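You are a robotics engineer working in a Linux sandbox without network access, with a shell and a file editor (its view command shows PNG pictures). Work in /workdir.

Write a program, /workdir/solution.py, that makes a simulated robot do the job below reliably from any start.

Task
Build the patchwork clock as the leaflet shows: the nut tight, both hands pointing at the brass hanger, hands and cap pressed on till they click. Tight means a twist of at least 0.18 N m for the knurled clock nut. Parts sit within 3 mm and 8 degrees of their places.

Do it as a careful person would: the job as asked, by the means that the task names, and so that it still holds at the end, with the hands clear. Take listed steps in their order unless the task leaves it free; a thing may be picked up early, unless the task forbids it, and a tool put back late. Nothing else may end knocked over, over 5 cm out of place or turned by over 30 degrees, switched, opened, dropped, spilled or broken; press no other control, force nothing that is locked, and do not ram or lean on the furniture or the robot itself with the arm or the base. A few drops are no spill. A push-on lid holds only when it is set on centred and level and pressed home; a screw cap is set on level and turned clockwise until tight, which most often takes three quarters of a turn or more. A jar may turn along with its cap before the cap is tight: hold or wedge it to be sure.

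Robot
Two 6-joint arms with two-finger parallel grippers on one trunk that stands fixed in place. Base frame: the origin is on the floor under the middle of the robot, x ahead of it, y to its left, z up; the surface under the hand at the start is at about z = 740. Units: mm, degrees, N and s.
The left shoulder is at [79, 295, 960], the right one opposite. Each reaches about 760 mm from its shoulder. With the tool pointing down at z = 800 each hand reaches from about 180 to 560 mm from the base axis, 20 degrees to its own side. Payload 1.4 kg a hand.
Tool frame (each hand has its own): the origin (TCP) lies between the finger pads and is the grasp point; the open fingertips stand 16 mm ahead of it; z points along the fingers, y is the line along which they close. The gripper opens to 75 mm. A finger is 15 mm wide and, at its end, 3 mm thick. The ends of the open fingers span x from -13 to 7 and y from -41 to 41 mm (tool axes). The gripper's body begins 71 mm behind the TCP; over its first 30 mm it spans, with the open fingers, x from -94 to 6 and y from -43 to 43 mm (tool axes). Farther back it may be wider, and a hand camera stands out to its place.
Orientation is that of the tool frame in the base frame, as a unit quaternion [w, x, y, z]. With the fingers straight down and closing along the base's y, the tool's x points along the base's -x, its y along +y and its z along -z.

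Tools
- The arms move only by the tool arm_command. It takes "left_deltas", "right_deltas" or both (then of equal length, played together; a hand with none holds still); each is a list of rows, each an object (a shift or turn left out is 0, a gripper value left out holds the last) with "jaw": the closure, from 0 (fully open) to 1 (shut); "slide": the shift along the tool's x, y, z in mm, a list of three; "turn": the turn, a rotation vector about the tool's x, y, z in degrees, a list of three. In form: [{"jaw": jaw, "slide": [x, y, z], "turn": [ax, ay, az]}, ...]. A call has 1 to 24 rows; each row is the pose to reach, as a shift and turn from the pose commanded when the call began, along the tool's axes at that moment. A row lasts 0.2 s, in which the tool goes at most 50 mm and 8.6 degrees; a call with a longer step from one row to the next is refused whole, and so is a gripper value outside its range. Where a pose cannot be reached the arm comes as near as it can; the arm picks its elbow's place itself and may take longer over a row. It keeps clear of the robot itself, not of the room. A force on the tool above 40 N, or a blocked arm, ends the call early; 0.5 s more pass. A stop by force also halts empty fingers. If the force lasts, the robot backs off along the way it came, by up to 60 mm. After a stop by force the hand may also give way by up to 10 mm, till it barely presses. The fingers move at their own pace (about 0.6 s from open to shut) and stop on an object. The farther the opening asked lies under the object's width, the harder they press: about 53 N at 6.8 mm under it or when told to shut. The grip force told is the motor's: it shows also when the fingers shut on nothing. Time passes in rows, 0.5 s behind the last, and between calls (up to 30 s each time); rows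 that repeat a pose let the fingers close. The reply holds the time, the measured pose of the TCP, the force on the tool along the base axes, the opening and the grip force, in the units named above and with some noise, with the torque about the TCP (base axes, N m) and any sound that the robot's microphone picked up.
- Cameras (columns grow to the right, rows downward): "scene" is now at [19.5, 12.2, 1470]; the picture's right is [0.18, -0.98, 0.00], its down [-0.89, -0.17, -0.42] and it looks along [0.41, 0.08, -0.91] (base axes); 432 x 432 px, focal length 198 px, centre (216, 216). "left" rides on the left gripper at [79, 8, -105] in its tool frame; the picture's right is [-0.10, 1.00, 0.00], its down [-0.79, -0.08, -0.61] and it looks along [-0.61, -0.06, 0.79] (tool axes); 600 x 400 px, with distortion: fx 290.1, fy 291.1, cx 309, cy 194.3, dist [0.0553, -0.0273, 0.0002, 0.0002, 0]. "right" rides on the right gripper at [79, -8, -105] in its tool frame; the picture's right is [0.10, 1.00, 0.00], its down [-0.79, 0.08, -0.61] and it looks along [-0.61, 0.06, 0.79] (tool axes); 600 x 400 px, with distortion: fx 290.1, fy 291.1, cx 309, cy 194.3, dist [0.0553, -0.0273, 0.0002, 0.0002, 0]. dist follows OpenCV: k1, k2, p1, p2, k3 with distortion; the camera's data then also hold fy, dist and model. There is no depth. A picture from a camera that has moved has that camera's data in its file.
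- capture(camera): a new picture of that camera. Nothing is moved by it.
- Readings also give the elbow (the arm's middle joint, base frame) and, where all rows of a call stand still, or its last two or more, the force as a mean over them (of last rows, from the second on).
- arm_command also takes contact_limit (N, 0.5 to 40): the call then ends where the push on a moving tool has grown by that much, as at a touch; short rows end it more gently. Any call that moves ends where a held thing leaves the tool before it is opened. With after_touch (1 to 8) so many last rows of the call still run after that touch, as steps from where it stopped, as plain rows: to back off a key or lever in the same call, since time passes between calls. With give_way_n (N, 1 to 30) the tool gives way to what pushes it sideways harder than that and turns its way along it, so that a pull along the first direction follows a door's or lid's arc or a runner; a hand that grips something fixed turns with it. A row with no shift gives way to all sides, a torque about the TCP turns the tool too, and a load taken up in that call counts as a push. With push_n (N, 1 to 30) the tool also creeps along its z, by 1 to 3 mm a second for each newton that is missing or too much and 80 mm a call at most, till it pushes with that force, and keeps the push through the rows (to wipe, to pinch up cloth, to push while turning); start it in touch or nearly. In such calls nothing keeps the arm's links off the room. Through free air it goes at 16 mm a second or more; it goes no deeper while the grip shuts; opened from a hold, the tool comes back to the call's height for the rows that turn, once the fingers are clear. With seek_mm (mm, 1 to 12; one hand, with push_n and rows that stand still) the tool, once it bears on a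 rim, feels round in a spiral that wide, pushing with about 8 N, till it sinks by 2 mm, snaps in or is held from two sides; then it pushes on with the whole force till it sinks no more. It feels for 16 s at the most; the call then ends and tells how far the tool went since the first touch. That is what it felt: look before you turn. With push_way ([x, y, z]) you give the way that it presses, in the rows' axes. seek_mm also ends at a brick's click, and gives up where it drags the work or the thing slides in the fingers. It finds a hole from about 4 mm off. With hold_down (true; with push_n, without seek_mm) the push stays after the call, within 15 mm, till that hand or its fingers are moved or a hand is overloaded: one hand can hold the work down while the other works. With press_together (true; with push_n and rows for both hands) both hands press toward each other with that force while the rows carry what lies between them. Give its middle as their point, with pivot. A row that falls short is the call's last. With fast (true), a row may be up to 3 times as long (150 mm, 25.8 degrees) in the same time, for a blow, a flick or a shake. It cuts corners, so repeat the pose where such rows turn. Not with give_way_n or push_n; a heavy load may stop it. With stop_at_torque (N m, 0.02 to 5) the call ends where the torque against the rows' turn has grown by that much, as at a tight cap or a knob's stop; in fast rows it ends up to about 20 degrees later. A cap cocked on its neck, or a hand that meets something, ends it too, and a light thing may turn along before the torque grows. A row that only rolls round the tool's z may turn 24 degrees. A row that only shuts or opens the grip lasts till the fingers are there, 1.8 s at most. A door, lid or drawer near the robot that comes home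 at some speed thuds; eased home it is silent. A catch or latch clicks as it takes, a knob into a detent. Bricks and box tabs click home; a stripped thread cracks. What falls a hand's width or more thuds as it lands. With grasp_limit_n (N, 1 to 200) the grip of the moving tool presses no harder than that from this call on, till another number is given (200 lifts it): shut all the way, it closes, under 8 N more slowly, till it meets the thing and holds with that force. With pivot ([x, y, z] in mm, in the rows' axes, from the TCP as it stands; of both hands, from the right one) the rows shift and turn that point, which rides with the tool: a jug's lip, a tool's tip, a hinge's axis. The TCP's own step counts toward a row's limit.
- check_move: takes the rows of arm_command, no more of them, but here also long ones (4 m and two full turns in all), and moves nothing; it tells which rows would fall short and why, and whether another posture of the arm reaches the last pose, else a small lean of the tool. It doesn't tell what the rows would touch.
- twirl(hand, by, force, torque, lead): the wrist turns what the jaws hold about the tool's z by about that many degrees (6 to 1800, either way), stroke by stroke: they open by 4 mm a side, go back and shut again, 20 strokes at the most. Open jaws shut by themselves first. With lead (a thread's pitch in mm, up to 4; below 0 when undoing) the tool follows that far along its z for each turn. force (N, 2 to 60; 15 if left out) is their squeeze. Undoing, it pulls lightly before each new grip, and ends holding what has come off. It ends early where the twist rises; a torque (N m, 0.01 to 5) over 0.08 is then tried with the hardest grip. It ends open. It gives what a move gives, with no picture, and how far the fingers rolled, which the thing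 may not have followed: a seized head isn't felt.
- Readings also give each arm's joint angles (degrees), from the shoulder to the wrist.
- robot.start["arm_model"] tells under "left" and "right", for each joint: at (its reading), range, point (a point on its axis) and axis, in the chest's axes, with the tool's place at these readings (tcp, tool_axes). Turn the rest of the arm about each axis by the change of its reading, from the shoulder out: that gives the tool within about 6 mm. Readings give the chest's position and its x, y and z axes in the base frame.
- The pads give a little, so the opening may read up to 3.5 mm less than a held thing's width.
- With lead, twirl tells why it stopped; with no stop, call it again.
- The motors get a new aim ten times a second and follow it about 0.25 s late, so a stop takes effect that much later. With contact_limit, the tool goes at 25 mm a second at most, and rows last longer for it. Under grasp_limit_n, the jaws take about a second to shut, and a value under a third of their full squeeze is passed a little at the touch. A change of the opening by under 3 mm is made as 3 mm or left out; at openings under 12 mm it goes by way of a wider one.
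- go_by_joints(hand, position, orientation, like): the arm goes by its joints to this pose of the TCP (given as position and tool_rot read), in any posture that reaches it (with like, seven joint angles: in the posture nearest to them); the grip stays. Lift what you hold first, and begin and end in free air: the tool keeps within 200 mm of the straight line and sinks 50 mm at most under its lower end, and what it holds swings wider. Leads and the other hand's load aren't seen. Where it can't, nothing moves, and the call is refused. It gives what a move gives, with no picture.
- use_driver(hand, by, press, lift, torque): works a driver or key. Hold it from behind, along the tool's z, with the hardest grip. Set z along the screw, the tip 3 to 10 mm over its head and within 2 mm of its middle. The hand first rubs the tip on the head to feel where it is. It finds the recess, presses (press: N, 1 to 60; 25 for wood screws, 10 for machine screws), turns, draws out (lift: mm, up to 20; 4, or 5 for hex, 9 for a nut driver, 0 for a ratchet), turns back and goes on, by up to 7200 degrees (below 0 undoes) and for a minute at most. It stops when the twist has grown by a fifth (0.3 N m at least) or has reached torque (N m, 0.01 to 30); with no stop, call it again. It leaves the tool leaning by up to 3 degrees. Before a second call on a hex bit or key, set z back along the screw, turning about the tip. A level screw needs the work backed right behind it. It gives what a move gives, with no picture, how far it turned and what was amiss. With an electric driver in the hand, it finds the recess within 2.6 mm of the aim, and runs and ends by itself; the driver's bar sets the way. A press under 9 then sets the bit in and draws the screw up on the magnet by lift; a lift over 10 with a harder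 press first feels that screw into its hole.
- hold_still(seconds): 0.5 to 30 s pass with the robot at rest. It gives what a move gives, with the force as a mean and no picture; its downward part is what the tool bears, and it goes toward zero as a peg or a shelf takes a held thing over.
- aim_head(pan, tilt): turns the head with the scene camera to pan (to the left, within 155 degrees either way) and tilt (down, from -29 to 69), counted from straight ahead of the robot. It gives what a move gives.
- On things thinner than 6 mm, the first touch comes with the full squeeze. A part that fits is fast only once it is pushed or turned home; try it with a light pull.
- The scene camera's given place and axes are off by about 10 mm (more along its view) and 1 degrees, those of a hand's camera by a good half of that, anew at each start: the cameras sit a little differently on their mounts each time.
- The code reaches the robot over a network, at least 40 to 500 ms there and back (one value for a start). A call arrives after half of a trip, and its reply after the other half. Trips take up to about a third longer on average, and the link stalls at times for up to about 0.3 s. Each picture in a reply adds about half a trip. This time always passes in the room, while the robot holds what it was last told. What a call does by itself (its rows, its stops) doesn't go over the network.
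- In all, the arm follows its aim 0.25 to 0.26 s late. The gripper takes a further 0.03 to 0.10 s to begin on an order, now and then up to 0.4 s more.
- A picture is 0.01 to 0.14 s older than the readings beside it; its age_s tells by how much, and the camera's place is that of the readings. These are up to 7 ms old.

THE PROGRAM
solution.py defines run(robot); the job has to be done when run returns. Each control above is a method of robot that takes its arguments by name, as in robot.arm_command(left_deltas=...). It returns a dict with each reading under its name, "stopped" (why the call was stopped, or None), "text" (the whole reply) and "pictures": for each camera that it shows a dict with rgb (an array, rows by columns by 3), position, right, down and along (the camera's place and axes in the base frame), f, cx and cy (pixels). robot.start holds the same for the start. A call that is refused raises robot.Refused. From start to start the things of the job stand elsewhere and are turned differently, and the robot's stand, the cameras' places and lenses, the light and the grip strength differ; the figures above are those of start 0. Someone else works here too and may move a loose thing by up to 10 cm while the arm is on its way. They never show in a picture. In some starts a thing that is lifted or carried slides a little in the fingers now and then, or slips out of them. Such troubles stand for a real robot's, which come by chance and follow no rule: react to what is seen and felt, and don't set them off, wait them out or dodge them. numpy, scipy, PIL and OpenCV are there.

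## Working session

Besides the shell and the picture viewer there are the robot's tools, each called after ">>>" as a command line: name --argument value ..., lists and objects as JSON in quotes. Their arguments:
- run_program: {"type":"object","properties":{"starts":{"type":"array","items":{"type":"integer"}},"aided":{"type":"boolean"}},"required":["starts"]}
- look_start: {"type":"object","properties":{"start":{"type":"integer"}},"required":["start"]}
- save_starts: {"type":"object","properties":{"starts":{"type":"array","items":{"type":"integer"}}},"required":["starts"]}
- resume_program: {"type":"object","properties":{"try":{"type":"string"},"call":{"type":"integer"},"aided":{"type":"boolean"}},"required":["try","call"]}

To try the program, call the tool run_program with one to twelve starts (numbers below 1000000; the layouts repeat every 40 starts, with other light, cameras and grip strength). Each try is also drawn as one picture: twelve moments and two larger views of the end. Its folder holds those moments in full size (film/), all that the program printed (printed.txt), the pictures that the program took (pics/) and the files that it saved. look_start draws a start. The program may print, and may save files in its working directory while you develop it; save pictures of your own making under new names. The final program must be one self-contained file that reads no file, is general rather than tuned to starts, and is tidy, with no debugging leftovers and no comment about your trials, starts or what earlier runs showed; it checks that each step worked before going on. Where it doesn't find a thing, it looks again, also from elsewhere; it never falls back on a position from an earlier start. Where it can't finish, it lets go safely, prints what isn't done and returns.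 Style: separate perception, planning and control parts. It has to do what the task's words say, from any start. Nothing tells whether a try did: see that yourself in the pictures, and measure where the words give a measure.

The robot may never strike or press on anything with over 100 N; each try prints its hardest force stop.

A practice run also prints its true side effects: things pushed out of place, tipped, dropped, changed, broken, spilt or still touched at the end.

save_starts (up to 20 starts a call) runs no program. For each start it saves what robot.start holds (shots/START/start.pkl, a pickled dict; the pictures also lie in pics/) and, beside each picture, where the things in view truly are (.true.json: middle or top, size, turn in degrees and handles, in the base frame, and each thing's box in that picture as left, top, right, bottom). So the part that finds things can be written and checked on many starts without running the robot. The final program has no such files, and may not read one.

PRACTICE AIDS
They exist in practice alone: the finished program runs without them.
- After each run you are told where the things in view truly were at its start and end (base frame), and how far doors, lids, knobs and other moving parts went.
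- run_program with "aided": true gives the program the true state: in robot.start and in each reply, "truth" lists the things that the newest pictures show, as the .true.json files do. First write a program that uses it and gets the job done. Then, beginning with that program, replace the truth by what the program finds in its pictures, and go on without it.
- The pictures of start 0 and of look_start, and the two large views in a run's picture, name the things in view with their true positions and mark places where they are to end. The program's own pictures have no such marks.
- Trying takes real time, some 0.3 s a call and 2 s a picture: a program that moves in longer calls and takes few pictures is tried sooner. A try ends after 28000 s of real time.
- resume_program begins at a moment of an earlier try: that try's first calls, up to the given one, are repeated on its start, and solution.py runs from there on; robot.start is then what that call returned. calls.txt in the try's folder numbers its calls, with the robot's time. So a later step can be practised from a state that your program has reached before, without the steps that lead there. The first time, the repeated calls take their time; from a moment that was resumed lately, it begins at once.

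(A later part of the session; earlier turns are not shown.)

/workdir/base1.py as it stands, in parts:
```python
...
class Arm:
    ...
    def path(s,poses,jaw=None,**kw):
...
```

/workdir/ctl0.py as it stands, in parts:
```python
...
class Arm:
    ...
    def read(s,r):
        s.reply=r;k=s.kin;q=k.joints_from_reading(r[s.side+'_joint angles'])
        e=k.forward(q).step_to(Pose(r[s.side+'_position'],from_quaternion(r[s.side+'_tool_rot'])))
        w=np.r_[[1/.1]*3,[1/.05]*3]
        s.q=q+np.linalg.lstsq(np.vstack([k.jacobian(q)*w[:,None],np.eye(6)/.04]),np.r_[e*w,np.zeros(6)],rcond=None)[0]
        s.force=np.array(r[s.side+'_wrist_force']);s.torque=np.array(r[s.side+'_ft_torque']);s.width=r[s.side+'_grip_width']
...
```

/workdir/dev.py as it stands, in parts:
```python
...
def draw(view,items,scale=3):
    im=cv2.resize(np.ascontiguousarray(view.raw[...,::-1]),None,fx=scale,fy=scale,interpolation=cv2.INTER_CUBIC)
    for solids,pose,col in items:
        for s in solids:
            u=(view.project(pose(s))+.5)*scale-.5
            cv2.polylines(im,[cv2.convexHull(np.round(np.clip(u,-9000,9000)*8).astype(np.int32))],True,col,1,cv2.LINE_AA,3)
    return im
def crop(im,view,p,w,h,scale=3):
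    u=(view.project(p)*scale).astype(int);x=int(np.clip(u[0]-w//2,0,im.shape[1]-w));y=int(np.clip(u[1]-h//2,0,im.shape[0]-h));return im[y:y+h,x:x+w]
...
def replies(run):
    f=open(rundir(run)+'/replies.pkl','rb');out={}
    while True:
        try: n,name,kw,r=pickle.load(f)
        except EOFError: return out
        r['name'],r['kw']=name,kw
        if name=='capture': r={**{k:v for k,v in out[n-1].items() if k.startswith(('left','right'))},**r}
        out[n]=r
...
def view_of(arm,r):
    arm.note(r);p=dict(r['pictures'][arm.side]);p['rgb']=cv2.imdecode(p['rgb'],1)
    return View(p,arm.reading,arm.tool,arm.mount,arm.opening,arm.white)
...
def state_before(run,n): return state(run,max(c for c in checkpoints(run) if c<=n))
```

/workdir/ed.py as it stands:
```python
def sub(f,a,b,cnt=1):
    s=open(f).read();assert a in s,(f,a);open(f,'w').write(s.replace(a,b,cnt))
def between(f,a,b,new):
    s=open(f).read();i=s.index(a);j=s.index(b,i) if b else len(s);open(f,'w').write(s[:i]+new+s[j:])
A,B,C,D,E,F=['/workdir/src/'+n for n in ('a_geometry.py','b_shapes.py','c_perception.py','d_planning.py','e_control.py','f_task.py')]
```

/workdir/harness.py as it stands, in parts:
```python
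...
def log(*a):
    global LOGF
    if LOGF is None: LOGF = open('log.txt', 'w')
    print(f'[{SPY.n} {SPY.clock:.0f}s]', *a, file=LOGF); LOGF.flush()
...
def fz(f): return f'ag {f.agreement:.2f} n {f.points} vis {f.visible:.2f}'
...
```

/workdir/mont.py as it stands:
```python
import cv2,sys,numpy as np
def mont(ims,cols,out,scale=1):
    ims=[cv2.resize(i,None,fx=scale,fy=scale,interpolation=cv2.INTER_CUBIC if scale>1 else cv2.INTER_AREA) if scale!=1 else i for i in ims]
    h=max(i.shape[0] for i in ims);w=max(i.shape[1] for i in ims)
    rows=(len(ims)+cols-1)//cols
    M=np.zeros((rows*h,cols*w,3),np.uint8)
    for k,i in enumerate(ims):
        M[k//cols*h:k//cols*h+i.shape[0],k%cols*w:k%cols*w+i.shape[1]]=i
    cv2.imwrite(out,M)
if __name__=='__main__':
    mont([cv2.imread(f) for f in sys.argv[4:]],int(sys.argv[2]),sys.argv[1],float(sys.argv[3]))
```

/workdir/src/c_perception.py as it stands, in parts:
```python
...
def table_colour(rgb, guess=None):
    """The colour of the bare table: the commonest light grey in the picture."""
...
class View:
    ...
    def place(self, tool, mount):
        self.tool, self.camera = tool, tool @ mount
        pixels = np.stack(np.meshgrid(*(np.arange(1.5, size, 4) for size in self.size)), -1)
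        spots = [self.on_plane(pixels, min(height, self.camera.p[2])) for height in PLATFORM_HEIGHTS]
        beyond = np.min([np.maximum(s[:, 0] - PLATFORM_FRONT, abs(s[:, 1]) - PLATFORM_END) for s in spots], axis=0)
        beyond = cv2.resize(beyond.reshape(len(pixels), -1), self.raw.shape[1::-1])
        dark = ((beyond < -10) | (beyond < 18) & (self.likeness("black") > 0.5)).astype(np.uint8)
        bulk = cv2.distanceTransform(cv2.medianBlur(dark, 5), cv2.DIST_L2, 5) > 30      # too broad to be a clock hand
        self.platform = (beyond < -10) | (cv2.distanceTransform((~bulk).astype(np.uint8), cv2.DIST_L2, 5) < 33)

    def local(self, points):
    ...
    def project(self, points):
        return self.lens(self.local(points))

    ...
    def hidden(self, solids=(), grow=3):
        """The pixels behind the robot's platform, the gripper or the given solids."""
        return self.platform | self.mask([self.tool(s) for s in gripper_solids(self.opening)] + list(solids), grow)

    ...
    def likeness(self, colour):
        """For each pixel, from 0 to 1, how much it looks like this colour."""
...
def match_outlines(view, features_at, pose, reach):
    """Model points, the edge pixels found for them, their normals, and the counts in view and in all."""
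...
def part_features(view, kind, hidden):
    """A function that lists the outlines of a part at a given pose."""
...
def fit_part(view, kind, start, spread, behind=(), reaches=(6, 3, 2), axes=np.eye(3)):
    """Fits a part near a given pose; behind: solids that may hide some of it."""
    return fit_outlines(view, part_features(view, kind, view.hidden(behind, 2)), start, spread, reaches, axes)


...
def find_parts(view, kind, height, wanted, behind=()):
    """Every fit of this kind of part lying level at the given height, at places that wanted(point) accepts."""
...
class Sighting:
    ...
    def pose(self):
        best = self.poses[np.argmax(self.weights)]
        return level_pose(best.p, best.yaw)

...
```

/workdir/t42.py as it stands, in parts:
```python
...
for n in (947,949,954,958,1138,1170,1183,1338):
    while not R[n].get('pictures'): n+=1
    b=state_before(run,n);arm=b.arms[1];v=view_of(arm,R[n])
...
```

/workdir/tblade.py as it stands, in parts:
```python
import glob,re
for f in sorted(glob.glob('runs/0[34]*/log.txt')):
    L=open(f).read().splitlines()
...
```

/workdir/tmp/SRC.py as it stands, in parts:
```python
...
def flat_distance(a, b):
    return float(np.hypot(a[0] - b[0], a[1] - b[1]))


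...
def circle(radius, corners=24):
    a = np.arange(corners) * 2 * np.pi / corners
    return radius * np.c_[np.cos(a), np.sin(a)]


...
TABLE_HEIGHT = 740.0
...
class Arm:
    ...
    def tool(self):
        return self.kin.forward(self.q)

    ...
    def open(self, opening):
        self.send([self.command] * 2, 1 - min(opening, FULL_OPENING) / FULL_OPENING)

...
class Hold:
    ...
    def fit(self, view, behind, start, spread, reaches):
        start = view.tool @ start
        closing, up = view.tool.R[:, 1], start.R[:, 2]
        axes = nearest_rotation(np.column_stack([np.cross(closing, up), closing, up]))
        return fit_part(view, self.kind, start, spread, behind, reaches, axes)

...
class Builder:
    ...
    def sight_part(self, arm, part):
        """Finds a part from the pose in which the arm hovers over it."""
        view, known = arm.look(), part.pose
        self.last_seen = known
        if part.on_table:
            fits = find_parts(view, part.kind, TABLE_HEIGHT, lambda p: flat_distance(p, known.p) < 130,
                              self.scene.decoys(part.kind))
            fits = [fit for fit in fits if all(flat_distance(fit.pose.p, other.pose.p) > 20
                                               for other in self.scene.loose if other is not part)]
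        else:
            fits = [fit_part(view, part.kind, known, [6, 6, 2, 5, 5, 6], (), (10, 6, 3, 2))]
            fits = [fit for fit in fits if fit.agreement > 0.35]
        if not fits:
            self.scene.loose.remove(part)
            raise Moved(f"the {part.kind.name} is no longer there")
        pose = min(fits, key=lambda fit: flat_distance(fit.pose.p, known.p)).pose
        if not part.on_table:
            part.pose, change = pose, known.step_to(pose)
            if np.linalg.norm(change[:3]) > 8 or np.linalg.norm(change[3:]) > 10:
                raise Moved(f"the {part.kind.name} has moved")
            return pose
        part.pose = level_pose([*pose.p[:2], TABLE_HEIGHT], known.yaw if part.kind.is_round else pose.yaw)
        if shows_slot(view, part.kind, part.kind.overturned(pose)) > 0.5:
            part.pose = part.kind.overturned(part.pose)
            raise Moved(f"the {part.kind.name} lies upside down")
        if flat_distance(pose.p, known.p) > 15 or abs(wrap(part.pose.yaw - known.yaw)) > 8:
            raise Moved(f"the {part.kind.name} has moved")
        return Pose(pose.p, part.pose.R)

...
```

View /workdir/tmp/a.png

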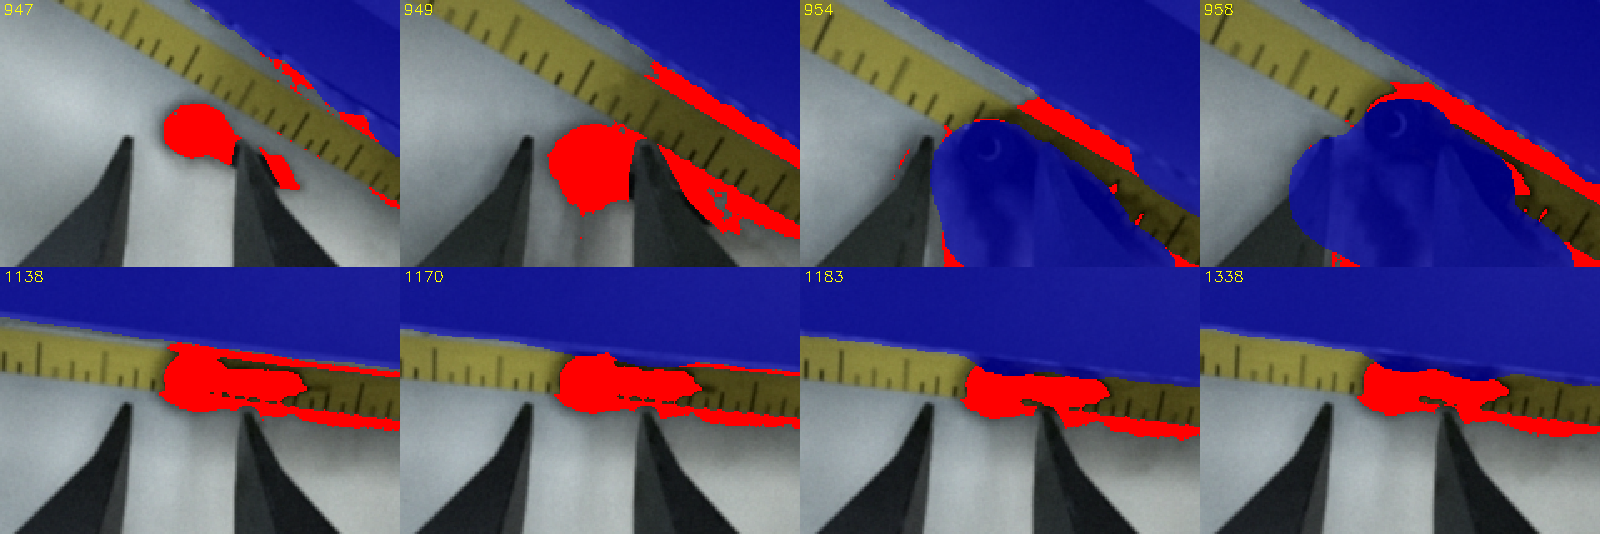

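```bash
cd /workdir && cat > e1.py <<'EOF'
from ed import *
sub(C,'''        bulk = cv2.distanceTransform(cv2.medianBlur(dark, 5), cv2.DIST_L2, 5) > 30      # too broad to be a clock hand
        self.platform = (beyond < -10) | (cv2.distanceTransform((~bulk).astype(np.uint8), cv2.DIST_L2, 5) < 33)
''','''        broad = cv2.distanceTransform(cv2.medianBlur(dark, 5), cv2.DIST_L2, 5) > 30         # unlike a clock hand
        patches = cv2.connectedComponents(broad.astype(np.uint8))[1]
        elsewhere = ~(broad & np.isin(patches, patches[beyond < -10]))
        self.platform = (beyond < -10) | (cv2.distanceTransform(elsewhere.astype(np.uint8), cv2.DIST_L2, 5) < 33)
''')
sub(F,'''        if part.on_table:
            fits = find_parts(view, part.kind, TABLE_HEIGHT, lambda p: flat_distance(p, known.p) < 130,
                              self.scene.decoys(part.kind))
            fits = [fit for fit in fits if all(flat_distance(fit.pose.p, other.pose.p) > 20
                                               for other in self.scene.loose if other is not part)]
        else:
            fits = [fit_part(view, part.kind, known, [6, 6, 2, 5, 5, 6], (), (10, 6, 3, 2))]
            fits = [fit for fit in fits if fit.agreement > 0.35]
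''','''        if part.on_table:
            decoys = self.scene.decoys(part.kind)
            fits = [fit for fit in find_parts(view, part.kind, TABLE_HEIGHT, lambda p: flat_distance(p, known.p) < 130, decoys)
                    if all(flat_distance(fit.pose.p, other.pose.p) > 20 for other in self.scene.loose if other is not part)]
            if not fits:                    # its patch of colour may run into a shadow
                fits = [fit_part(view, part.kind, known, [6, 6, 0.1, 0.3, 0.3, 3], decoys, (10, 6, 3, 2))]
                fits = [fit for fit in fits if fit.agreement > 0.55 and fit.visible > 0.45]
        else:
            fits = [fit_part(view, part.kind, known, [6, 6, 2, 5, 5, 6], (), (10, 6, 3, 2))]
            fits = [fit for fit in fits if fit.agreement > 0.35]
''')
EOF
python e1.py; python t42.py >/dev/null; cat > t43.py <<'EOF'
from dev import *
# every hover picture after which a part was "no longer there": what does the direct fit give?
import re
for d in sorted(glob.glob('runs/0[34]*')):
    if not os.path.exists(d+'/log.txt') or not os.path.exists(d+'/replies.pkl'): continue
    L=open(d+'/log.txt').read().splitlines();R=None;plan=None
    for l in L:
        if ' PLAN (' in l or 'PULL' in l: plan=l
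        m=re.match(r'\[(\d+) .*TROUBLE in sight_part the (.*) is no longer',l)
        if not m: continue
        run=d[5:];R=R or replies(run);n=int(m[1])
        try: b=state_before(run,n)
        except Exception as e: print(run,'nostate');continue
        side=list(R[n]['pictures'])[0];arm=b.arms[side=='right'];v=view_of(arm,R[n])
        parts=[p for p in b.scene.loose if p.kind.name==m[2]]
        if not parts: continue
        part=min(parts,key=lambda p:flat_distance(p.pose.p,arm.tool.p))
        f=fit_part(v,part.kind,part.pose,[6,6,.1,.3,.3,3],b.scene.decoys(part.kind),(10,6,3,2))
        T=[t for t in R[n].get('truth',[]) if m[2].split()[0] in t['name']]
        t=min([flat_distance(np.array(t['centre']),part.pose(part.kind.centre)) for t in T],default=-1)
        fp=find_parts(v,part.kind,740,lambda p:flat_distance(p,part.pose.p)<130,b.scene.decoys(part.kind))
        print(run,n,m[2],'on table',part.on_table,fz(f),'shift',(f.pose.p-part.pose.p)[:2],'true dist %.0f'%t,'found',len(fp))
EOF
python t43.py
```

```text
033_start2 94 red petal on table True ag 0.00 n 0 vis 1.00 shift [0. 0.] true dist 152 found 0
033_start2 113 red petal on table True ag 0.00 n 0 vis 1.00 shift [0. 0.] true dist 18 found 0
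034_start10 319 green petal on table True ag 0.00 n 0 vis 0.00 shift [0. 0.] true dist 14 found 0
034_start10 330 green petal on table True ag 0.97 n 34 vis 0.31 shift [1.74 4.33] true dist 11 found 0
034_start10 344 green petal on table True ag 1.00 n 14 vis 0.13 shift [2.74 4.8 ] true dist 11 found 0
034_start10 358 green petal on table True ag 1.00 n 13 vis 0.12 shift [2.05 4.34] true dist 12 found 0
034_start10 372 green petal on table True ag 1.00 n 20 vis 0.18 shift [2.2  4.75] true dist 11 found 0
034_start10 387 green petal on table True ag 0.00 n 0 vis 0.00 shift [0. 0.] true dist 12 found 0
034_start10 402 green petal on table True ag 0.00 n 0 vis 0.05 shift [0. 0.] true dist 12 found 0
034_start10 416 green petal on table True ag 0.00 n 0 vis 0.00 shift [0. 0.] true dist 11 found 0
034_start10 430 green petal on table True ag 1.00 n 17 vis 0.15 shift [1.87 4.08] true dist 11 found 0
034_start10 444 green petal on table True ag 1.00 n 20 vis 0.18 shift [2.06 4.57] true dist 11 found 0
034_start10 458 green petal on table True ag 1.00 n 21 vis 0.19 shift [2.45 4.2 ] true dist 11 found 0
034_start10 472 green petal on table True ag 0.00 n 0 vis 0.05 shift [0. 0.] true dist 11 found 0
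034_start10 486 green petal on table True ag 0.00 n 0 vis 0.00 shift [0. 0.] true dist 12 found 0
034_start10 500 green petal on table True ag 0.00 n 0 vis 0.05 shift [0. 0.] true dist 11 found 0
034_start10 515 green petal on table True ag 0.00 n 0 vis 0.00 shift [0. 0.] true dist 12 found 0
034_start10 529 green petal on table True ag 0.00 n 0 vis 0.00 shift [0. 0.] true dist 11 found 0
034_start10 544 green petal on table True ag 1.00 n 13 vis 0.12 shift [1.4  3.49] true dist 12 found 0
034_start3 153 red petal on table False ag 0.13 n 13 vis 1.00 shift [ 0.33 -1.72] true dist 25 found 1
034_start4 110 red petal on table True ag 0.88 n 59 vis 0.60 shift [ 2.96 -2.62] true dist 4 found 1
034_start4 120 red petal on table True ag 0.88 n 59 vis 0.59 shift [ 3.   -2.08] true dist 4 found 1
034_start4 130 red petal on table True ag 0.88 n 56 vis 0.57 shift [ 3.22 -2.34] true dist 4 found 1
034_start4 140 red petal on table True ag 0.87 n 55 vis 0.55 shift [ 3.13 -2.31] true dist 4 found 1
034_start4 151 red petal on table True ag 0.85 n 51 vis 0.54 shift [ 3.01 -2.79] true dist 4 found 1
034_start4 162 red petal on table True ag 0.85 n 58 vis 0.60 shift [ 2.44 -3.2 ] true dist 4 found 1
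034_start4 172 red petal on table True ag 0.88 n 57 vis 0.58 shift [ 3.08 -2.57] true dist 4 found 1
034_start4 182 red petal on table True ag 0.88 n 53 vis 0.54 shift [ 3.06 -2.39] true dist 4 found 1
034_start4 192 red petal on table True ag 0.84 n 43 vis 0.46 shift [ 3.08 -2.33] true dist 4 found 0
034_start4 202 red petal on table True ag 0.88 n 49 vis 0.50 shift [ 3.33 -2.47] true dist 4 found 1
034_start4 212 red petal on table True ag 0.87 n 52 vis 0.53 shift [ 2.67 -2.4 ] true dist 4 found 1
034_start4 222 red petal on table True ag 0.89 n 50 vis 0.50 shift [ 3.25 -2.12] true dist 4 found 1
034_start4 232 red petal on table True ag 0.90 n 60 vis 0.60 shift [ 3.11 -2.36] true dist 4 found 1
034_start4 242 red petal on table True ag 0.86 n 51 vis 0.53 shift [ 3.5  -2.46] true dist 4 found 1
034_start4 253 red petal on table True ag 0.86 n 51 vis 0.53 shift [ 3.09 -3.16] true dist 4 found 1
034_start4 263 red petal on table True ag 0.87 n 55 vis 0.56 shift [ 3.35 -2.36] true dist 4 found 1
034_start4 273 red petal on table True ag 0.90 n 61 vis 0.61 shift [ 3.28 -2.41] true dist 4 found 1
034_start6 592 red petal on table False ag 0.41 n 46 vis 1.00 shift [-0.73 10.31] true dist 6 found 1
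036_start10 770 pink petal on table True ag 0.59 n 67 vis 1.00 shift [0.34 2.74] true dist 16 found 1
036_start12 409 green petal on table True ag 0.51 n 56 vis 1.00 shift [ 4.43 -8.2 ] true dist 13 found 1
036_start12 736 pink petal on table True ag 0.70 n 79 vis 1.00 shift [0.05 3.39] true dist 16 found 1
036_start4 800 blue petal on table True ag 0.50 n 58 vis 1.00 shift [ 4.05 -7.32] true dist 6 found 1
036_start4 871 purple petal on table True ag 0.62 n 72 vis 1.00 shift [ 3.37 -4.62] true dist 1 found 1
036_start4 886 purple petal on table True ag 0.64 n 74 vis 1.00 shift [ 3.21 -2.66] true dist 3 found 1
036_start4 921 purple petal on table True ag 0.12 n 14 vis 1.00 shift [-1.69  2.34] true dist 3 found 1
036_start4 934 purple petal on table True ag 0.12 n 14 vis 1.00 shift [ 3.03 -2.97] true dist 2 found 1
036_start5 671 purple petal on table False ag 0.05 n 7 vis 1.00 shift [-6.08  3.27] true dist 34 found 1
037_start12 593 pink petal on table True ag 0.71 n 80 vis 1.00 shift [0.34 2.9 ] true dist 1 found 1
037_start12 792 pink petal on table True ag 0.00 n 0 vis 1.00 shift [0. 0.] true dist 96 found 0
037_start12 863 pink petal on table True ag 0.81 n 96 vis 1.00 shift [1.01 0.76] true dist 2 found 1
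037_start2 816 hour hand on table True ag 0.90 n 105 vis 0.84 shift [ 1.58 -3.69] true dist 5 found 1
037_start2 825 hour hand on table True ag 0.87 n 81 vis 0.69 shift [ 0.65 -1.47] true dist 4 found 1
037_start2 848 hour hand on table True ag 0.86 n 84 vis 0.72 shift [ 1.21 -0.94] true dist 4 found 1
037_start2 857 hour hand on table True ag 0.92 n 108 vis 0.84 shift [ 0.91 -0.19] true dist 4 found 1
037_start2 866 hour hand on table True ag 0.87 n 81 vis 0.68 shift [ 0.73 -1.38] true dist 4 found 1
037_start2 889 hour hand on table True ag 0.84 n 84 vis 0.74 shift [ 1.09 -1.44] true dist 4 found 1
037_start2 898 hour hand on table True ag 0.88 n 104 vis 0.85 shift [ 0.93 -0.19] true dist 4 found 1
037_start3 577 pink petal on table True ag 0.00 n 0 vis 1.00 shift [0. 0.] true dist 98 found 0
037_start7 689 pink petal on table True ag 0.74 n 88 vis 1.00 shift [2.82 2.43] true dist 1 found 1
038_start15 1368 minute hand on table True ag 0.93 n 147 vis 0.79 shift [-1.31  0.16] true dist 2 found 0
038_start15 1506 cap on table True ag 0.00 n 0 vis 1.00 shift [0. 0.] true dist -1 found 0
038_start15 1540 cap on table True ag 0.00 n 0 vis 1.00 shift [0. 0.] true dist -1 found 0
038_start15 1581 cap on table True ag 0.22 n 14 vis 1.00 shift [ 3.54 -0.88] true dist -1 found 0
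038_start15 1591 cap on table True ag 0.00 n 0 vis 1.00 shift [0. 0.] true dist -1 found 0
038_start15 1602 cap on table True ag 0.00 n 0 vis 1.00 shift [0. 0.] true dist -1 found 0
038_start15 1630 cap on table True ag 0.12 n 7 vis 1.00 shift [0.51 1.52] true dist -1 found 0
038_start15 1670 cap on table True ag 0.00 n 0 vis 1.00 shift [0. 0.] true dist -1 found 0
038_start17 248 yellow petal on table True ag 0.74 n 82 vis 1.00 shift [ 3.23 -2.13] true dist 3 found 0
038_start17 338 yellow petal on table True ag 0.31 n 35 vis 1.00 shift [ 1.94 13.01] true dist 353 found 0
038_start17 349 yellow petal on table False ag 0.00 n 0 vis 1.00 shift [0. 0.] true dist 256 found 0
038_start17 444 yellow petal on table True ag 0.34 n 43 vis 1.00 shift [ 4.45 -0.78] true dist 351 found 0
038_start17 455 yellow petal on table False ag 0.00 n 0 vis 1.00 shift [0. 0.] true dist 250 found 0
038_start17 639 yellow petal on table True ag 0.36 n 38 vis 1.00 shift [0.99 4.44] true dist 350 found 0
038_start17 649 yellow petal on table False ag 0.00 n 0 vis 1.00 shift [0. 0.] true dist 253 found 1
038_start17 922 yellow petal on table True ag 0.36 n 38 vis 1.00 shift [3.01 5.73] true dist 350 found 0
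038_start17 1016 yellow petal on table True ag 0.35 n 38 vis 1.00 shift [ 1.05 -1.22] true dist 350 found 0
038_start18 280 yellow petal on table True ag 0.59 n 33 vis 0.51 shift [-3.52  2.47] true dist 337 found 0
038_start18 322 yellow petal on table True ag 0.62 n 35 vis 0.51 shift [-0.32  1.13] true dist 605 found 0
038_start18 361 yellow petal on table True ag 0.64 n 35 vis 0.50 shift [-0.49  2.49] true dist 604 found 0
038_start18 402 yellow petal on table True ag 0.65 n 35 vis 0.49 shift [-0.22  2.27] true dist 605 found 0
038_start18 443 yellow petal on table True ag 0.65 n 35 vis 0.50 shift [-0.37  1.77] true dist 605 found 0
038_start18 485 yellow petal on table True ag 0.71 n 36 vis 0.47 shift [-0.63  2.82] true dist 608 found 0
038_start18 524 yellow petal on table True ag 0.58 n 35 vis 0.55 shift [-0.57  0.99] true dist 605 found 0
038_start18 564 yellow petal on table True ag 0.65 n 35 vis 0.49 shift [-0.63  3.65] true dist 605 found 0
038_start18 604 yellow petal on table True ag 0.62 n 35 vis 0.51 shift [-0.46  3.8 ] true dist 605 found 0
038_start18 643 yellow petal on table True ag 0.73 n 35 vis 0.44 shift [-0.39  3.54] true dist 605 found 0
038_start18 683 yellow petal on table True ag 0.71 n 35 vis 0.45 shift [-0.9   2.03] true dist 605 found 0
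038_start18 722 yellow petal on table True ag 0.60 n 35 vis 0.53 shift [-0.06  1.81] true dist 605 found 0
038_start18 761 yellow petal on table True ag 0.70 n 35 vis 0.46 shift [-0.68  3.09] true dist 605 found 0
038_start18 801 yellow petal on table True ag 0.78 n 35 vis 0.41 shift [-0.97  2.37] true dist 605 found 1
038_start18 841 yellow petal on table True ag 0.65 n 35 vis 0.50 shift [-0.54  1.21] true dist 605 found 0
038_start18 880 yellow petal on table True ag 0.74 n 35 vis 0.43 shift [-0.55  3.06] true dist 607 found 0
038_start18 919 yellow petal on table True ag 0.66 n 35 vis 0.48 shift [-0.21  3.85] true dist 605 found 0
038_start4 678 medallion on table True ag 0.75 n 121 vis 0.79 shift [-0.04  2.75] true dist 2 found 0
038_start4 686 medallion on table True ag 0.63 n 108 vis 0.80 shift [-0.8  -0.53] true dist 4 found 0
042_start40 815 pink petal on table True ag 0.47 n 49 vis 1.00 shift [1.69 3.6 ] true dist 2 found 0
042_start42 1138 hour hand on table True ag 0.73 n 80 vis 0.83 shift [-2.89 -0.26] true dist 1 found 0
042_start42 1170 hour hand on table True ag 0.65 n 71 vis 0.85 shift [ 1.61 -0.71] true dist 4 found 1
042_start42 1183 hour hand on table True ag 0.71 n 62 vis 0.66 shift [2.44 0.61] true dist 6 found 0
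042_start42 1198 hour hand on table True ag 0.59 n 65 vis 0.83 shift [2.45 0.28] true dist 5 found 0
042_start42 1211 hour hand on table True ag 0.81 n 76 vis 0.71 shift [3.67 0.72] true dist 6 found 0
042_start42 1224 hour hand on table True ag 0.81 n 73 vis 0.68 shift [2.34 0.32] true dist 5 found 0
042_start42 1325 hour hand on table True ag 0.71 n 78 vis 0.84 shift [ 0.93 -0.4 ] true dist 4 found 0
042_start42 1338 hour hand on table True ag 0.80 n 66 vis 0.63 shift [3.24 0.54] true dist 6 found 0
042_start47 522 purple petal on table True ag 0.47 n 50 vis 1.00 shift [0.71 1.74] true dist 3 found 1
042_start47 671 pink petal on table True ag 0.45 n 50 vis 1.00 shift [ 1.32 -1.51] true dist 3 found 0
042_start48 596 medallion on table True ag 0.85 n 144 vis 0.75 shift [-1.22 -1.16] true dist 1 found 0
```

View /workdir/tmp/a.png

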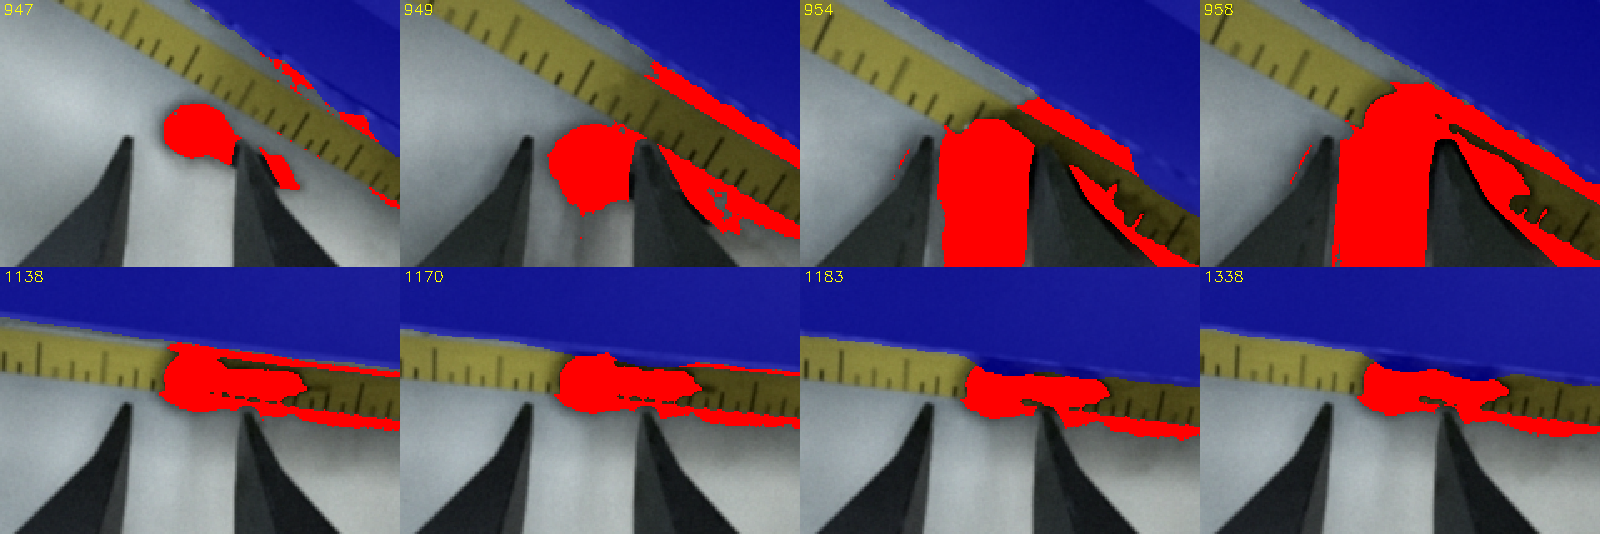

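```bash
cd /workdir && cat > t44.py <<'EOF'
from dev import *
import re
ims=[]
for run,n,name in (('042_start40',815,'pink'),('042_start47',522,'purple'),('042_start47',671,'pink'),('036_start4',800,'blue')):
    R=replies(run);b=state_before(run,n);side=list(R[n]['pictures'])[0];arm=b.arms[side=='right'];v=view_of(arm,R[n])
    part=min([p for p in b.scene.loose if name in p.kind.name],key=lambda p:flat_distance(p.pose.p,arm.tool.p));k=part.kind
    f=fit_part(v,k,part.pose,[6,6,1.5,.3,.3,3],(),(10,6,3,2));print(run,n,fz(f),f.pose.p)
    im=draw(v,[(k.solids,f.pose,(0,255,0))],4)
    pts,edges,nrm,a,t=match_outlines(v,part_features(v,k,v.hidden()),f.pose,2)
    for e in edges: cv2.circle(im,tuple(((e+.5)*4).astype(int)),2,(0,0,255),-1)
    like=cv2.resize(np.dstack([(v.likeness(k.colour)*255).astype(np.uint8)]*3),None,fx=4,fy=4)
    ims.append(np.vstack([crop(im,v,f.pose.p,400,400,4),crop(like,v,f.pose.p,400,400,4)]))
cv2.imwrite('tmp/a.png',np.hstack(ims))
EOF
python t44.py; W=200 ./lg 042_start47 "PLAN|TROUBLE|fit purple|fit pink|sight |hold " 505 680 | cut -c1-170 | head -90
```

```text
042_start40 815 ag 0.48 n 50 vis 1.00 [369.38 452.48 739.49]
042_start47 522 ag 0.44 n 47 vis 1.00 [193.34 109.16 741.64]
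042_start47 671 ag 0.43 n 46 vis 1.00 [253.69 426.62 734.93]
036_start4 800 ag 0.93 n 114 vis 1.00 [ 366.24 -141.74  745.23]
[511 1039s] fit purple petal ag 0.70 n 75 vis 1.00 [-1.54 0.67 0.87] [5.52 5.55 4.33]
[511 1039s] fit purple petal ag 0.69 n 74 vis 1.00 [-0.17 0.1 -0.22] [-0.3 -0.14 0.28]
[511 1039s] PLAN (purple petal, left, lean, -15, exact, False, cramp 11, from, [193.83, 105.51, 740. ], to, [270.15, -39.94, 740. ], RELAY, q, [-34., 28., 44., 27., -14.,
[515 1047s] TROUBLE in sight_part the purple petal has moved
[515 1047s] PLAN (purple petal, right, lean, -15, exact, False, cramp 10, from, [193.1 , 107.68, 740. ], to, [290.15, -99.94, 740. ], RELAY, q, [ 63., 68., -36., 70., 11.
[522 1065s] TROUBLE in sight_part the purple petal is no longer there
[534 1098s] fit purple petal ag 0.90 n 46 vis 0.72 [ 2.23 1.42 -5.17] [ -4.29 -11.8 -1.25]
[534 1098s] fit purple petal ag 0.57 n 12 vis 0.49 [-0.81 -0.67 0.93] [9.31 1.9 2.35]
[534 1098s] fit purple petal ag 0.81 n 39 vis 1.00 [-2.72 2.08 -1.49] [ 13.44 -3.22 -11.77]
[534 1098s] fit purple petal ag 0.92 n 47 vis 0.72 [ 1.53 -2.59 -0.74] [-0.49 2.07 1.39]
[534 1098s] fit purple petal ag 0.54 n 7 vis 0.31 [-0.55 0.97 3.04] [-1.52 4.78 -2.37]
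[534 1098s] fit purple petal ag 0.83 n 40 vis 1.00 [-2.18 3.66 4.64] [ 7.12 2.37 -8.58]
[534 1098s] fit purple petal ag 0.50 n 32 vis 0.96 [-0.12 0.63 -2.65] [19.17 19.68 -0.47]
[534 1098s] fit purple petal ag 0.67 n 10 vis 0.47 [ 0.21 3.58 -0.41] [ 9.08 -0.28 2.66]
[534 1098s] fit purple petal ag 0.61 n 27 vis 1.00 [ 0.87 4.9 -1.94] [ 7.41 -0.23 -5.41]
[534 1098s] fit purple petal ag 0.49 n 34 vis 0.99 [-3.54 0.78 -1.62] [-0.34 0.17 5.41]
[534 1098s] fit purple petal ag 0.55 n 6 vis 0.30 [-0.04 -1.45 1.27] [-5.56 -5.72 0.21]
[534 1098s] fit purple petal ag 0.66 n 29 vis 1.00 [1.26 1.33 1.79] [ 0.95 -2.41 -3.51]
[534 1098s] fit purple petal ag 0.88 n 46 vis 0.72 [ 0.68 4.6 -3.63] [ -5.16 -11.4 9.97]
[534 1098s] fit purple petal ag 0.68 n 13 vis 0.49 [-0.71 -1.3 1.15] [5.8 1.78 5.49]
[534 1098s] fit purple petal ag 0.75 n 36 vis 1.00 [-3.77 1.84 -1.39] [12.67 0.14 -1.93]
[534 1098s] fit purple petal ag 0.90 n 46 vis 0.72 [ 1.33 -1.41 -1.57] [-0.23 0.54 1.76]
[534 1098s] fit purple petal ag 0.46 n 6 vis 0.32 [-0.14 0.93 2.92] [-0.16 5.46 -2.39]
[534 1098s] fit purple petal ag 0.83 n 40 vis 1.00 [-2.38 2.85 5.06] [10.17 3.77 -8.65]
[534 1098s] fit purple petal ag 0.88 n 44 vis 0.70 [ 1.86 3.37 -4.73] [ -6.23 -12.69 3.85]
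[534 1098s] fit purple petal ag 0.39 n 9 vis 0.56 [-1.13 -0.5 2.84] [ 0.43 -6.36 2.97]
[534 1098s] fit purple petal ag 0.77 n 37 vis 1.00 [-2.92 1.59 -1.34] [11.36 -3.41 -8.59]
[534 1098s] fit purple petal ag 0.92 n 47 vis 0.72 [ 1.52 -2.04 -1.4 ] [-0.04 2.04 1.82]
[534 1098s] fit purple petal ag 0.00 n 0 vis 0.29 [0.54 1.57 2.44] [-0.52 5.63 -4.84]
[534 1098s] fit purple petal ag 0.83 n 40 vis 1.00 [-2.14 3.22 4.6 ] [ 8.23 3.52 -8.24]
[534 1098s] fit purple petal ag 0.96 n 50 vis 0.72 [-1.62 4.69 -8.56] [13.86 7.69 8.19]
[534 1098s] fit purple petal ag 0.33 n 8 vis 0.57 [-1.43 -0.85 2.84] [ 6.84 -4.27 4.21]
[534 1098s] fit purple petal ag 0.77 n 37 vis 1.00 [-4.32 1.07 -1.41] [ 13.47 -5.59 -13.27]
[534 1098s] fit purple petal ag 0.94 n 49 vis 0.72 [ 0.6 -1.18 -1.62] [0.44 5.54 2.98]
[534 1098s] fit purple petal ag 0.50 n 7 vis 0.33 [0.88 1.83 1.04] [ 1.12 -1.29 -2.55]
[534 1098s] fit purple petal ag 0.73 n 36 vis 1.00 [-2.79 3.23 2. ] [ 3.58 0.44 -5.58]
[534 1098s] fit purple petal ag 0.88 n 46 vis 0.72 [2.42 4.15 2.92] [ 31.49 -13.38 -3.73]
[534 1098s] fit purple petal ag 0.41 n 9 vis 0.56 [-0.95 -1.64 1.08] [16.64 -5.08 -2.4 ]
[534 1098s] fit purple petal ag 0.75 n 36 vis 1.00 [-2.81 1.2 0.59] [-17.26 -7.74 19.03]
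[534 1098s] fit purple petal ag 0.86 n 44 vis 0.71 [2.48 2.24 1.45] [16.6 -8.39 -3.99]
[534 1098s] fit purple petal ag 0.36 n 8 vis 0.56 [-0.24 0.08 -1.11] [4.75 0.98 1.3 ]
[534 1098s] fit purple petal ag 0.55 n 26 vis 1.00 [-2.61 0.05 -1.49] [-15.59 3.07 1.8 ]
[534 1098s] fit purple petal ag 0.90 n 47 vis 0.72 [ 1.92 2.13 -5.2 ] [ -5.64 -12.18 3.48]
[534 1098s] fit purple petal ag 0.35 n 8 vis 0.56 [-1.67 -0.89 3.46] [-0.31 -6.19 4.27]
[534 1098s] fit purple petal ag 0.77 n 37 vis 1.00 [-2.89 1.42 -1.21] [11.37 -3.35 -8.76]
[534 1098s] fit purple petal ag 0.92 n 47 vis 0.72 [ 1.39 -2.09 -1.02] [-0.15 1.55 1.45]
[534 1098s] fit purple petal ag 0.38 n 5 vis 0.31 [0.22 1.49 2.9 ] [-0.47 5.64 -3.19]
[534 1098s] fit purple petal ag 0.83 n 40 vis 1.00 [-2.34 3.33 5.08] [ 7.92 2.54 -8.94]
[534 1098s] fit purple petal ag 0.88 n 46 vis 0.72 [ 1.2 2.68 -4.9 ] [ -2.67 -10.79 3.76]
[534 1098s] fit purple petal ag 0.50 n 11 vis 0.54 [-1.19 -1.32 2.17] [ 7.54 -1.7 4.23]
[534 1098s] fit purple petal ag 0.79 n 38 vis 1.00 [-3.48 1.14 -1.68] [15.2 -1.21 -8.64]
[534 1098s] fit purple petal ag 0.92 n 47 vis 0.72 [ 1.65 -1.56 -2.35] [0.11 1.67 2.02]
[534 1098s] fit purple petal ag 0.00 n 0 vis 0.29 [0.77 1.57 1.8 ] [-1. 4.8 -3.79]
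[534 1098s] fit purple petal ag 0.83 n 40 vis 1.00 [-2.09 2.9 3.83] [ 8.25 3.06 -9.43]
[534 1098s] PLAN (purple petal, left, lean, -15, exact, False, cramp 13, from, [191.72, 108.98, 740. ], to, [270.15, -39.94, 740. ], RELAY, q, [-34., 27., 44., 27., -14.,
[538 1109s] TROUBLE in sight_part the purple petal has moved
[538 1109s] PLAN (purple petal, left, lean, -15, exact, False, cramp 8, from, [193.33, 107.74, 740. ], to, [370.12, 260.1 , 740. ], RELAY, q, [-41., 32., 36., 35., -10., 
[541 1115s] sight [-0.66 0.68 -0.09 0. 0. 0.03]
[543 1118s] fit purple petal ag 0.77 n 20 vis 0.23 [-0.36 -0.23 -0.16] [ 0.01 0. -0.36]
[552 1140s] fit purple petal ag 0.00 n 0 vis 0.58 [ 0.18 -0.02 -0.27] [-0.12 0.09 0.17]
[552 1140s] fit purple petal ag 0.15 n 9 vis 0.51 [ 0.13 -1.48 2.58] [ 8.31 -2.99 -10.41]
[552 1140s] fit purple petal ag 0.25 n 24 vis 0.73 [0.26 0.49 1.02] [ 1.21 -0.54 1.19]
[552 1140s] fit purple petal ag 0.31 n 22 vis 0.61 [ 0.2 -0.39 2.41] [ 4.21 -1.6 0.83]
[552 1140s] fit purple petal ag 0.32 n 23 vis 0.60 [ 0.64 -0.01 1.15] [12.7 -4.64 -0.35]
[552 1140s] fit purple petal ag 0.35 n 27 vis 0.62 [ 0.3 -1.29 4.69] [10.39 -4.11 -0.1 ]
[552 1140s] fit purple petal ag 0.30 n 24 vis 0.63 [-0.3 -1.13 -0.11] [ 8.55 -3.4 0.13]
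[552 1140s] TROUBLE in measure the purple petal does not show in the fingers
[571 1176s] fit purple petal ag 0.86 n 56 vis 0.71 [-2.37 0.46 1.21] [ 0.28 -2.68 0.4 ]
[571 1176s] fit purple petal ag 0.60 n 39 vis 0.71 [-0.22 -0.29 0.06] [ 0.15 -0.08 0.1 ]
[571 1176s] fit purple petal ag 0.92 n 65 vis 1.00 [ 1.13 2.56 -1.8 ] [-5.05 8.83 3.77]
[571 1176s] fit purple petal ag 0.62 n 46 vis 1.00 [-0.26 0.17 0.03] [-0.16 0.08 -0.12]
[571 1176s] fit purple petal ag 0.80 n 33 vis 1.00 [-0.25 0.74 0.81] [2.21 2.16 1.76]
[571 1176s] fit purple petal ag 0.69 n 27 vis 0.93 [0. 0.2 0.23] [0.01 0.02 0.09]
[580 1200s] fit purple petal ag 0.95 n 39 vis 1.00 [ 0.52 3.29 -2.17] [11.42 -2.5 -4.6 ]
[580 1200s] fit purple petal ag 0.88 n 64 vis 1.00 [ 1.98 -1.84 3.48] [ 5.58 -17.66 -8.28]
[580 1200s] fit purple petal ag 0.91 n 39 vis 1.00 [ 0.94 3.69 -1.59] [14.11 0.5 -1.18]
[580 1200s] fit purple petal ag 0.95 n 38 vis 1.00 [-0.6 0.84 -0.47] [ 2.27 1.3 -0.6 ]
[580 1200s] fit purple petal ag 0.68 n 50 vis 1.00 [ 0.51 -2.16 2.29] [-3.28 -6.33 -1.27]
[580 1200s] fit purple petal ag 0.93 n 41 vis 1.00 [-0.1 1.7 -0.55] [3.51 3.95 1.57]
[580 1200s] fit purple petal ag 0.95 n 38 vis 1.00 [-0.57 2.89 -1.82] [12.99 4.02 1.71]
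[580 1200s] fit purple petal ag 0.85 n 62 vis 1.00 [ 1.69 -1.76 2.69] [ 6.73 -10.84 -1.92]
[580 1200s] fit purple petal ag 0.93 n 41 vis 1.00 [-0.22 3.48 -1.56] [14.52 6.46 4.2 ]
[580 1200s] fit purple petal ag 0.95 n 38 vis 1.00 [-0.7 0.74 -0.4 ] [ 1.88 1.07 -0.7 ]
[580 1200s] fit purple petal ag 0.67 n 49 vis 1.00 [ 0.48 -2.27 2.19] [-3.73 -6.06 -1.27]
[580 1200s] fit purple petal ag 0.91 n 39 vis 1.00 [ 0.04 1.8 -0.61] [3.43 3.81 1.63]
[580 1200s] fit purple petal ag 0.95 n 39 vis 1.00 [-1.76 2.1 -0.58] [9.21 5.56 2.55]
[580 1200s] fit purple petal ag 0.82 n 60 vis 1.00 [ 2.12 -3.1 5.81] [ 3.26 -10.83 -0.58]
[580 1200s] fit purple petal ag 0.91 n 39 vis 1.00 [ 0.51 3.83 -0.92] [11.09 7.92 4.66]
[580 1200s] fit purple petal ag 0.95 n 38 vis 1.00 [-0.77 0.63 -0.36] [ 1.72 1.49 -0.35]
[580 1200s] fit purple petal ag 0.71 n 52 vis 1.00 [ 0.61 -2.38 2.05] [-4.33 -6.63 -1.1 ]
```

View /workdir/tmp/a.png

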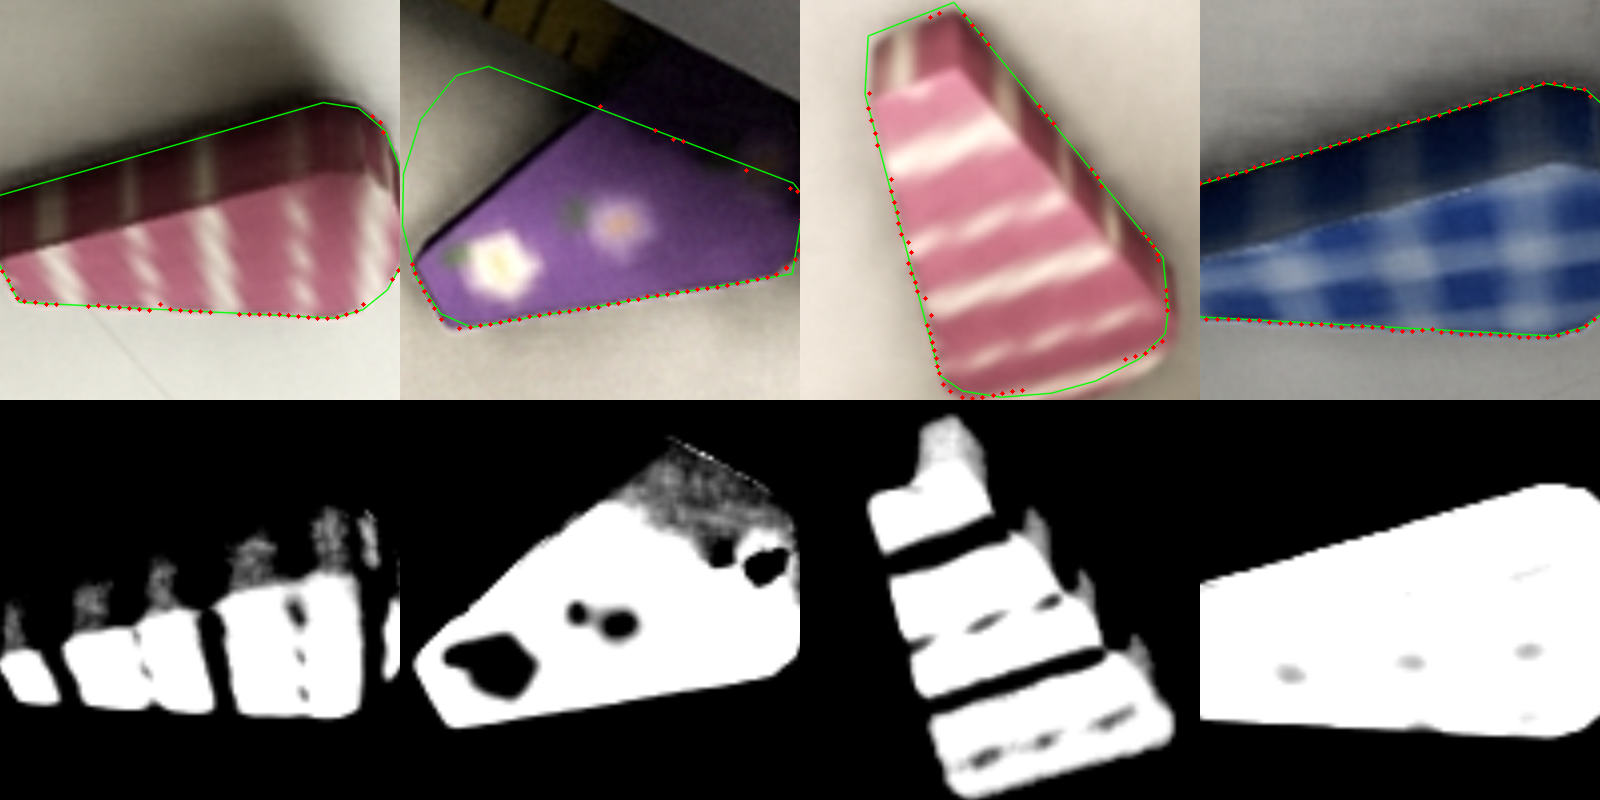

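```bash
cd /workdir && cat > t45.py <<'EOF'
from dev import *
for run,n,name,pts in (('042_start40',815,'pink',[(90,210),(170,190),(250,170),(320,140),(50,220),(205,175),(160,260)]),('042_start47',522,'purple',[(260,70),(300,90),(340,130),(380,150),(240,120),(300,20),(170,90)]),('042_start47',671,'pink',[(130,40),(170,60),(200,110),(230,150),(280,215),(310,260),(150,130),(200,350)])):
    R=replies(run);b=state_before(run,n);side=list(R[n]['pictures'])[0];arm=b.arms[side=='right'];v=view_of(arm,R[n])
    part=min([p for p in b.scene.loose if name in p.kind.name],key=lambda p:flat_distance(p.pose.p,arm.tool.p));k=part.kind
    f=fit_part(v,k,part.pose,[6,6,1.5,.3,.3,3],(),(10,6,3,2));u=v.project(f.pose.p)
    print(run,n,'white',arm.white,'table',table_colour(v.raw,arm.white))
    for x,y in pts:
        i,j=int(u[1]+(y-200)/4),int(u[0]+(x-200)/4);print('  ',x,y,v.raw[i,j],v.hsv[i,j])
EOF
python t45.py; ls t*.py | tr '\n' ' '
```

```text
042_start40 815 white [226.5 224.5 211.5] table [225. 224. 212.]
   90 210 [57 23 26] [351.36   0.6    0.25]
   170 190 [58 24 26] [352.96   0.58   0.26]
   250 170 [61 25 28] [351.7    0.58   0.27]
   320 140 [53 21 23] [352.17   0.6    0.24]
   50 220 [83 69 56] [23.39  0.28  0.37]
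   205 175 [92 79 64] [27.23  0.26  0.4 ]
   160 260 [173 103 118] [340.76   0.39   0.77]
042_start47 522 white [200.  191.5 172.5] table [189.5 180.  163. ]
   260 70 [12  7 15] [270.29   0.6    0.09]
   300 90 [13  6 15] [275.81   0.67   0.09]
   340 130 [12  6 15] [273.44   0.68   0.09]
   380 150 [31 19 25] [305.85   0.33   0.16]
   240 120 [21 10 28] [269.87   0.68   0.16]
   300 20 [87 84 81] [229.74   0.08   0.49]
   170 90 [13 12 10] [43.87  0.15  0.07]
042_start47 671 white [231.5 222.5 208.5] table [229. 220. 205.]
   130 40 [144  75  83] [347.26   0.45   0.63]
   170 60 [132  65  72] [348.39   0.49   0.58]
   200 110 [195 157 145] [4.76 0.17 0.86]
   230 150 [196 119 132] [341.3    0.37   0.85]
   280 215 [207 124 140] [339.99   0.38   0.9 ]
   310 260 [233 181 180] [344.3    0.19   1.01]
   150 130 [242 203 199] [340.5    0.13   1.06]
   200 350 [211 159 157] [348.6    0.22   0.92]
t1.py t10.py t11.py t12.py t13.py t14.py t15.py t16.py t2.py t3.py t4.py t42.py t43.py t44.py t45.py t5.py t6.py t7.py t8.py t9.py tb2.py tb3.py tbench.py tblade.py tcal.py tcal2.py tcov.py tdepth.py tfar.py tfar2.py thand1.py thold.py thold2.py tkin1.py tkin2.py tkin3.py tkin4.py tkin5.py tl.py tlag.py tmask.py tmed0.py tmed1.py tmisses.py tnear.py topt.py tpl.py tpl2.py tpl3.py tpl4.py tplat.py tplate.py tplmove.py trel.py trev.py tru.py tseat.py tseat2.py tseat3.py tseat4.py tsight.py tslid.py tsp.py tstock.py tsure.py tsz.py ttrace.py tyel.py 
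```

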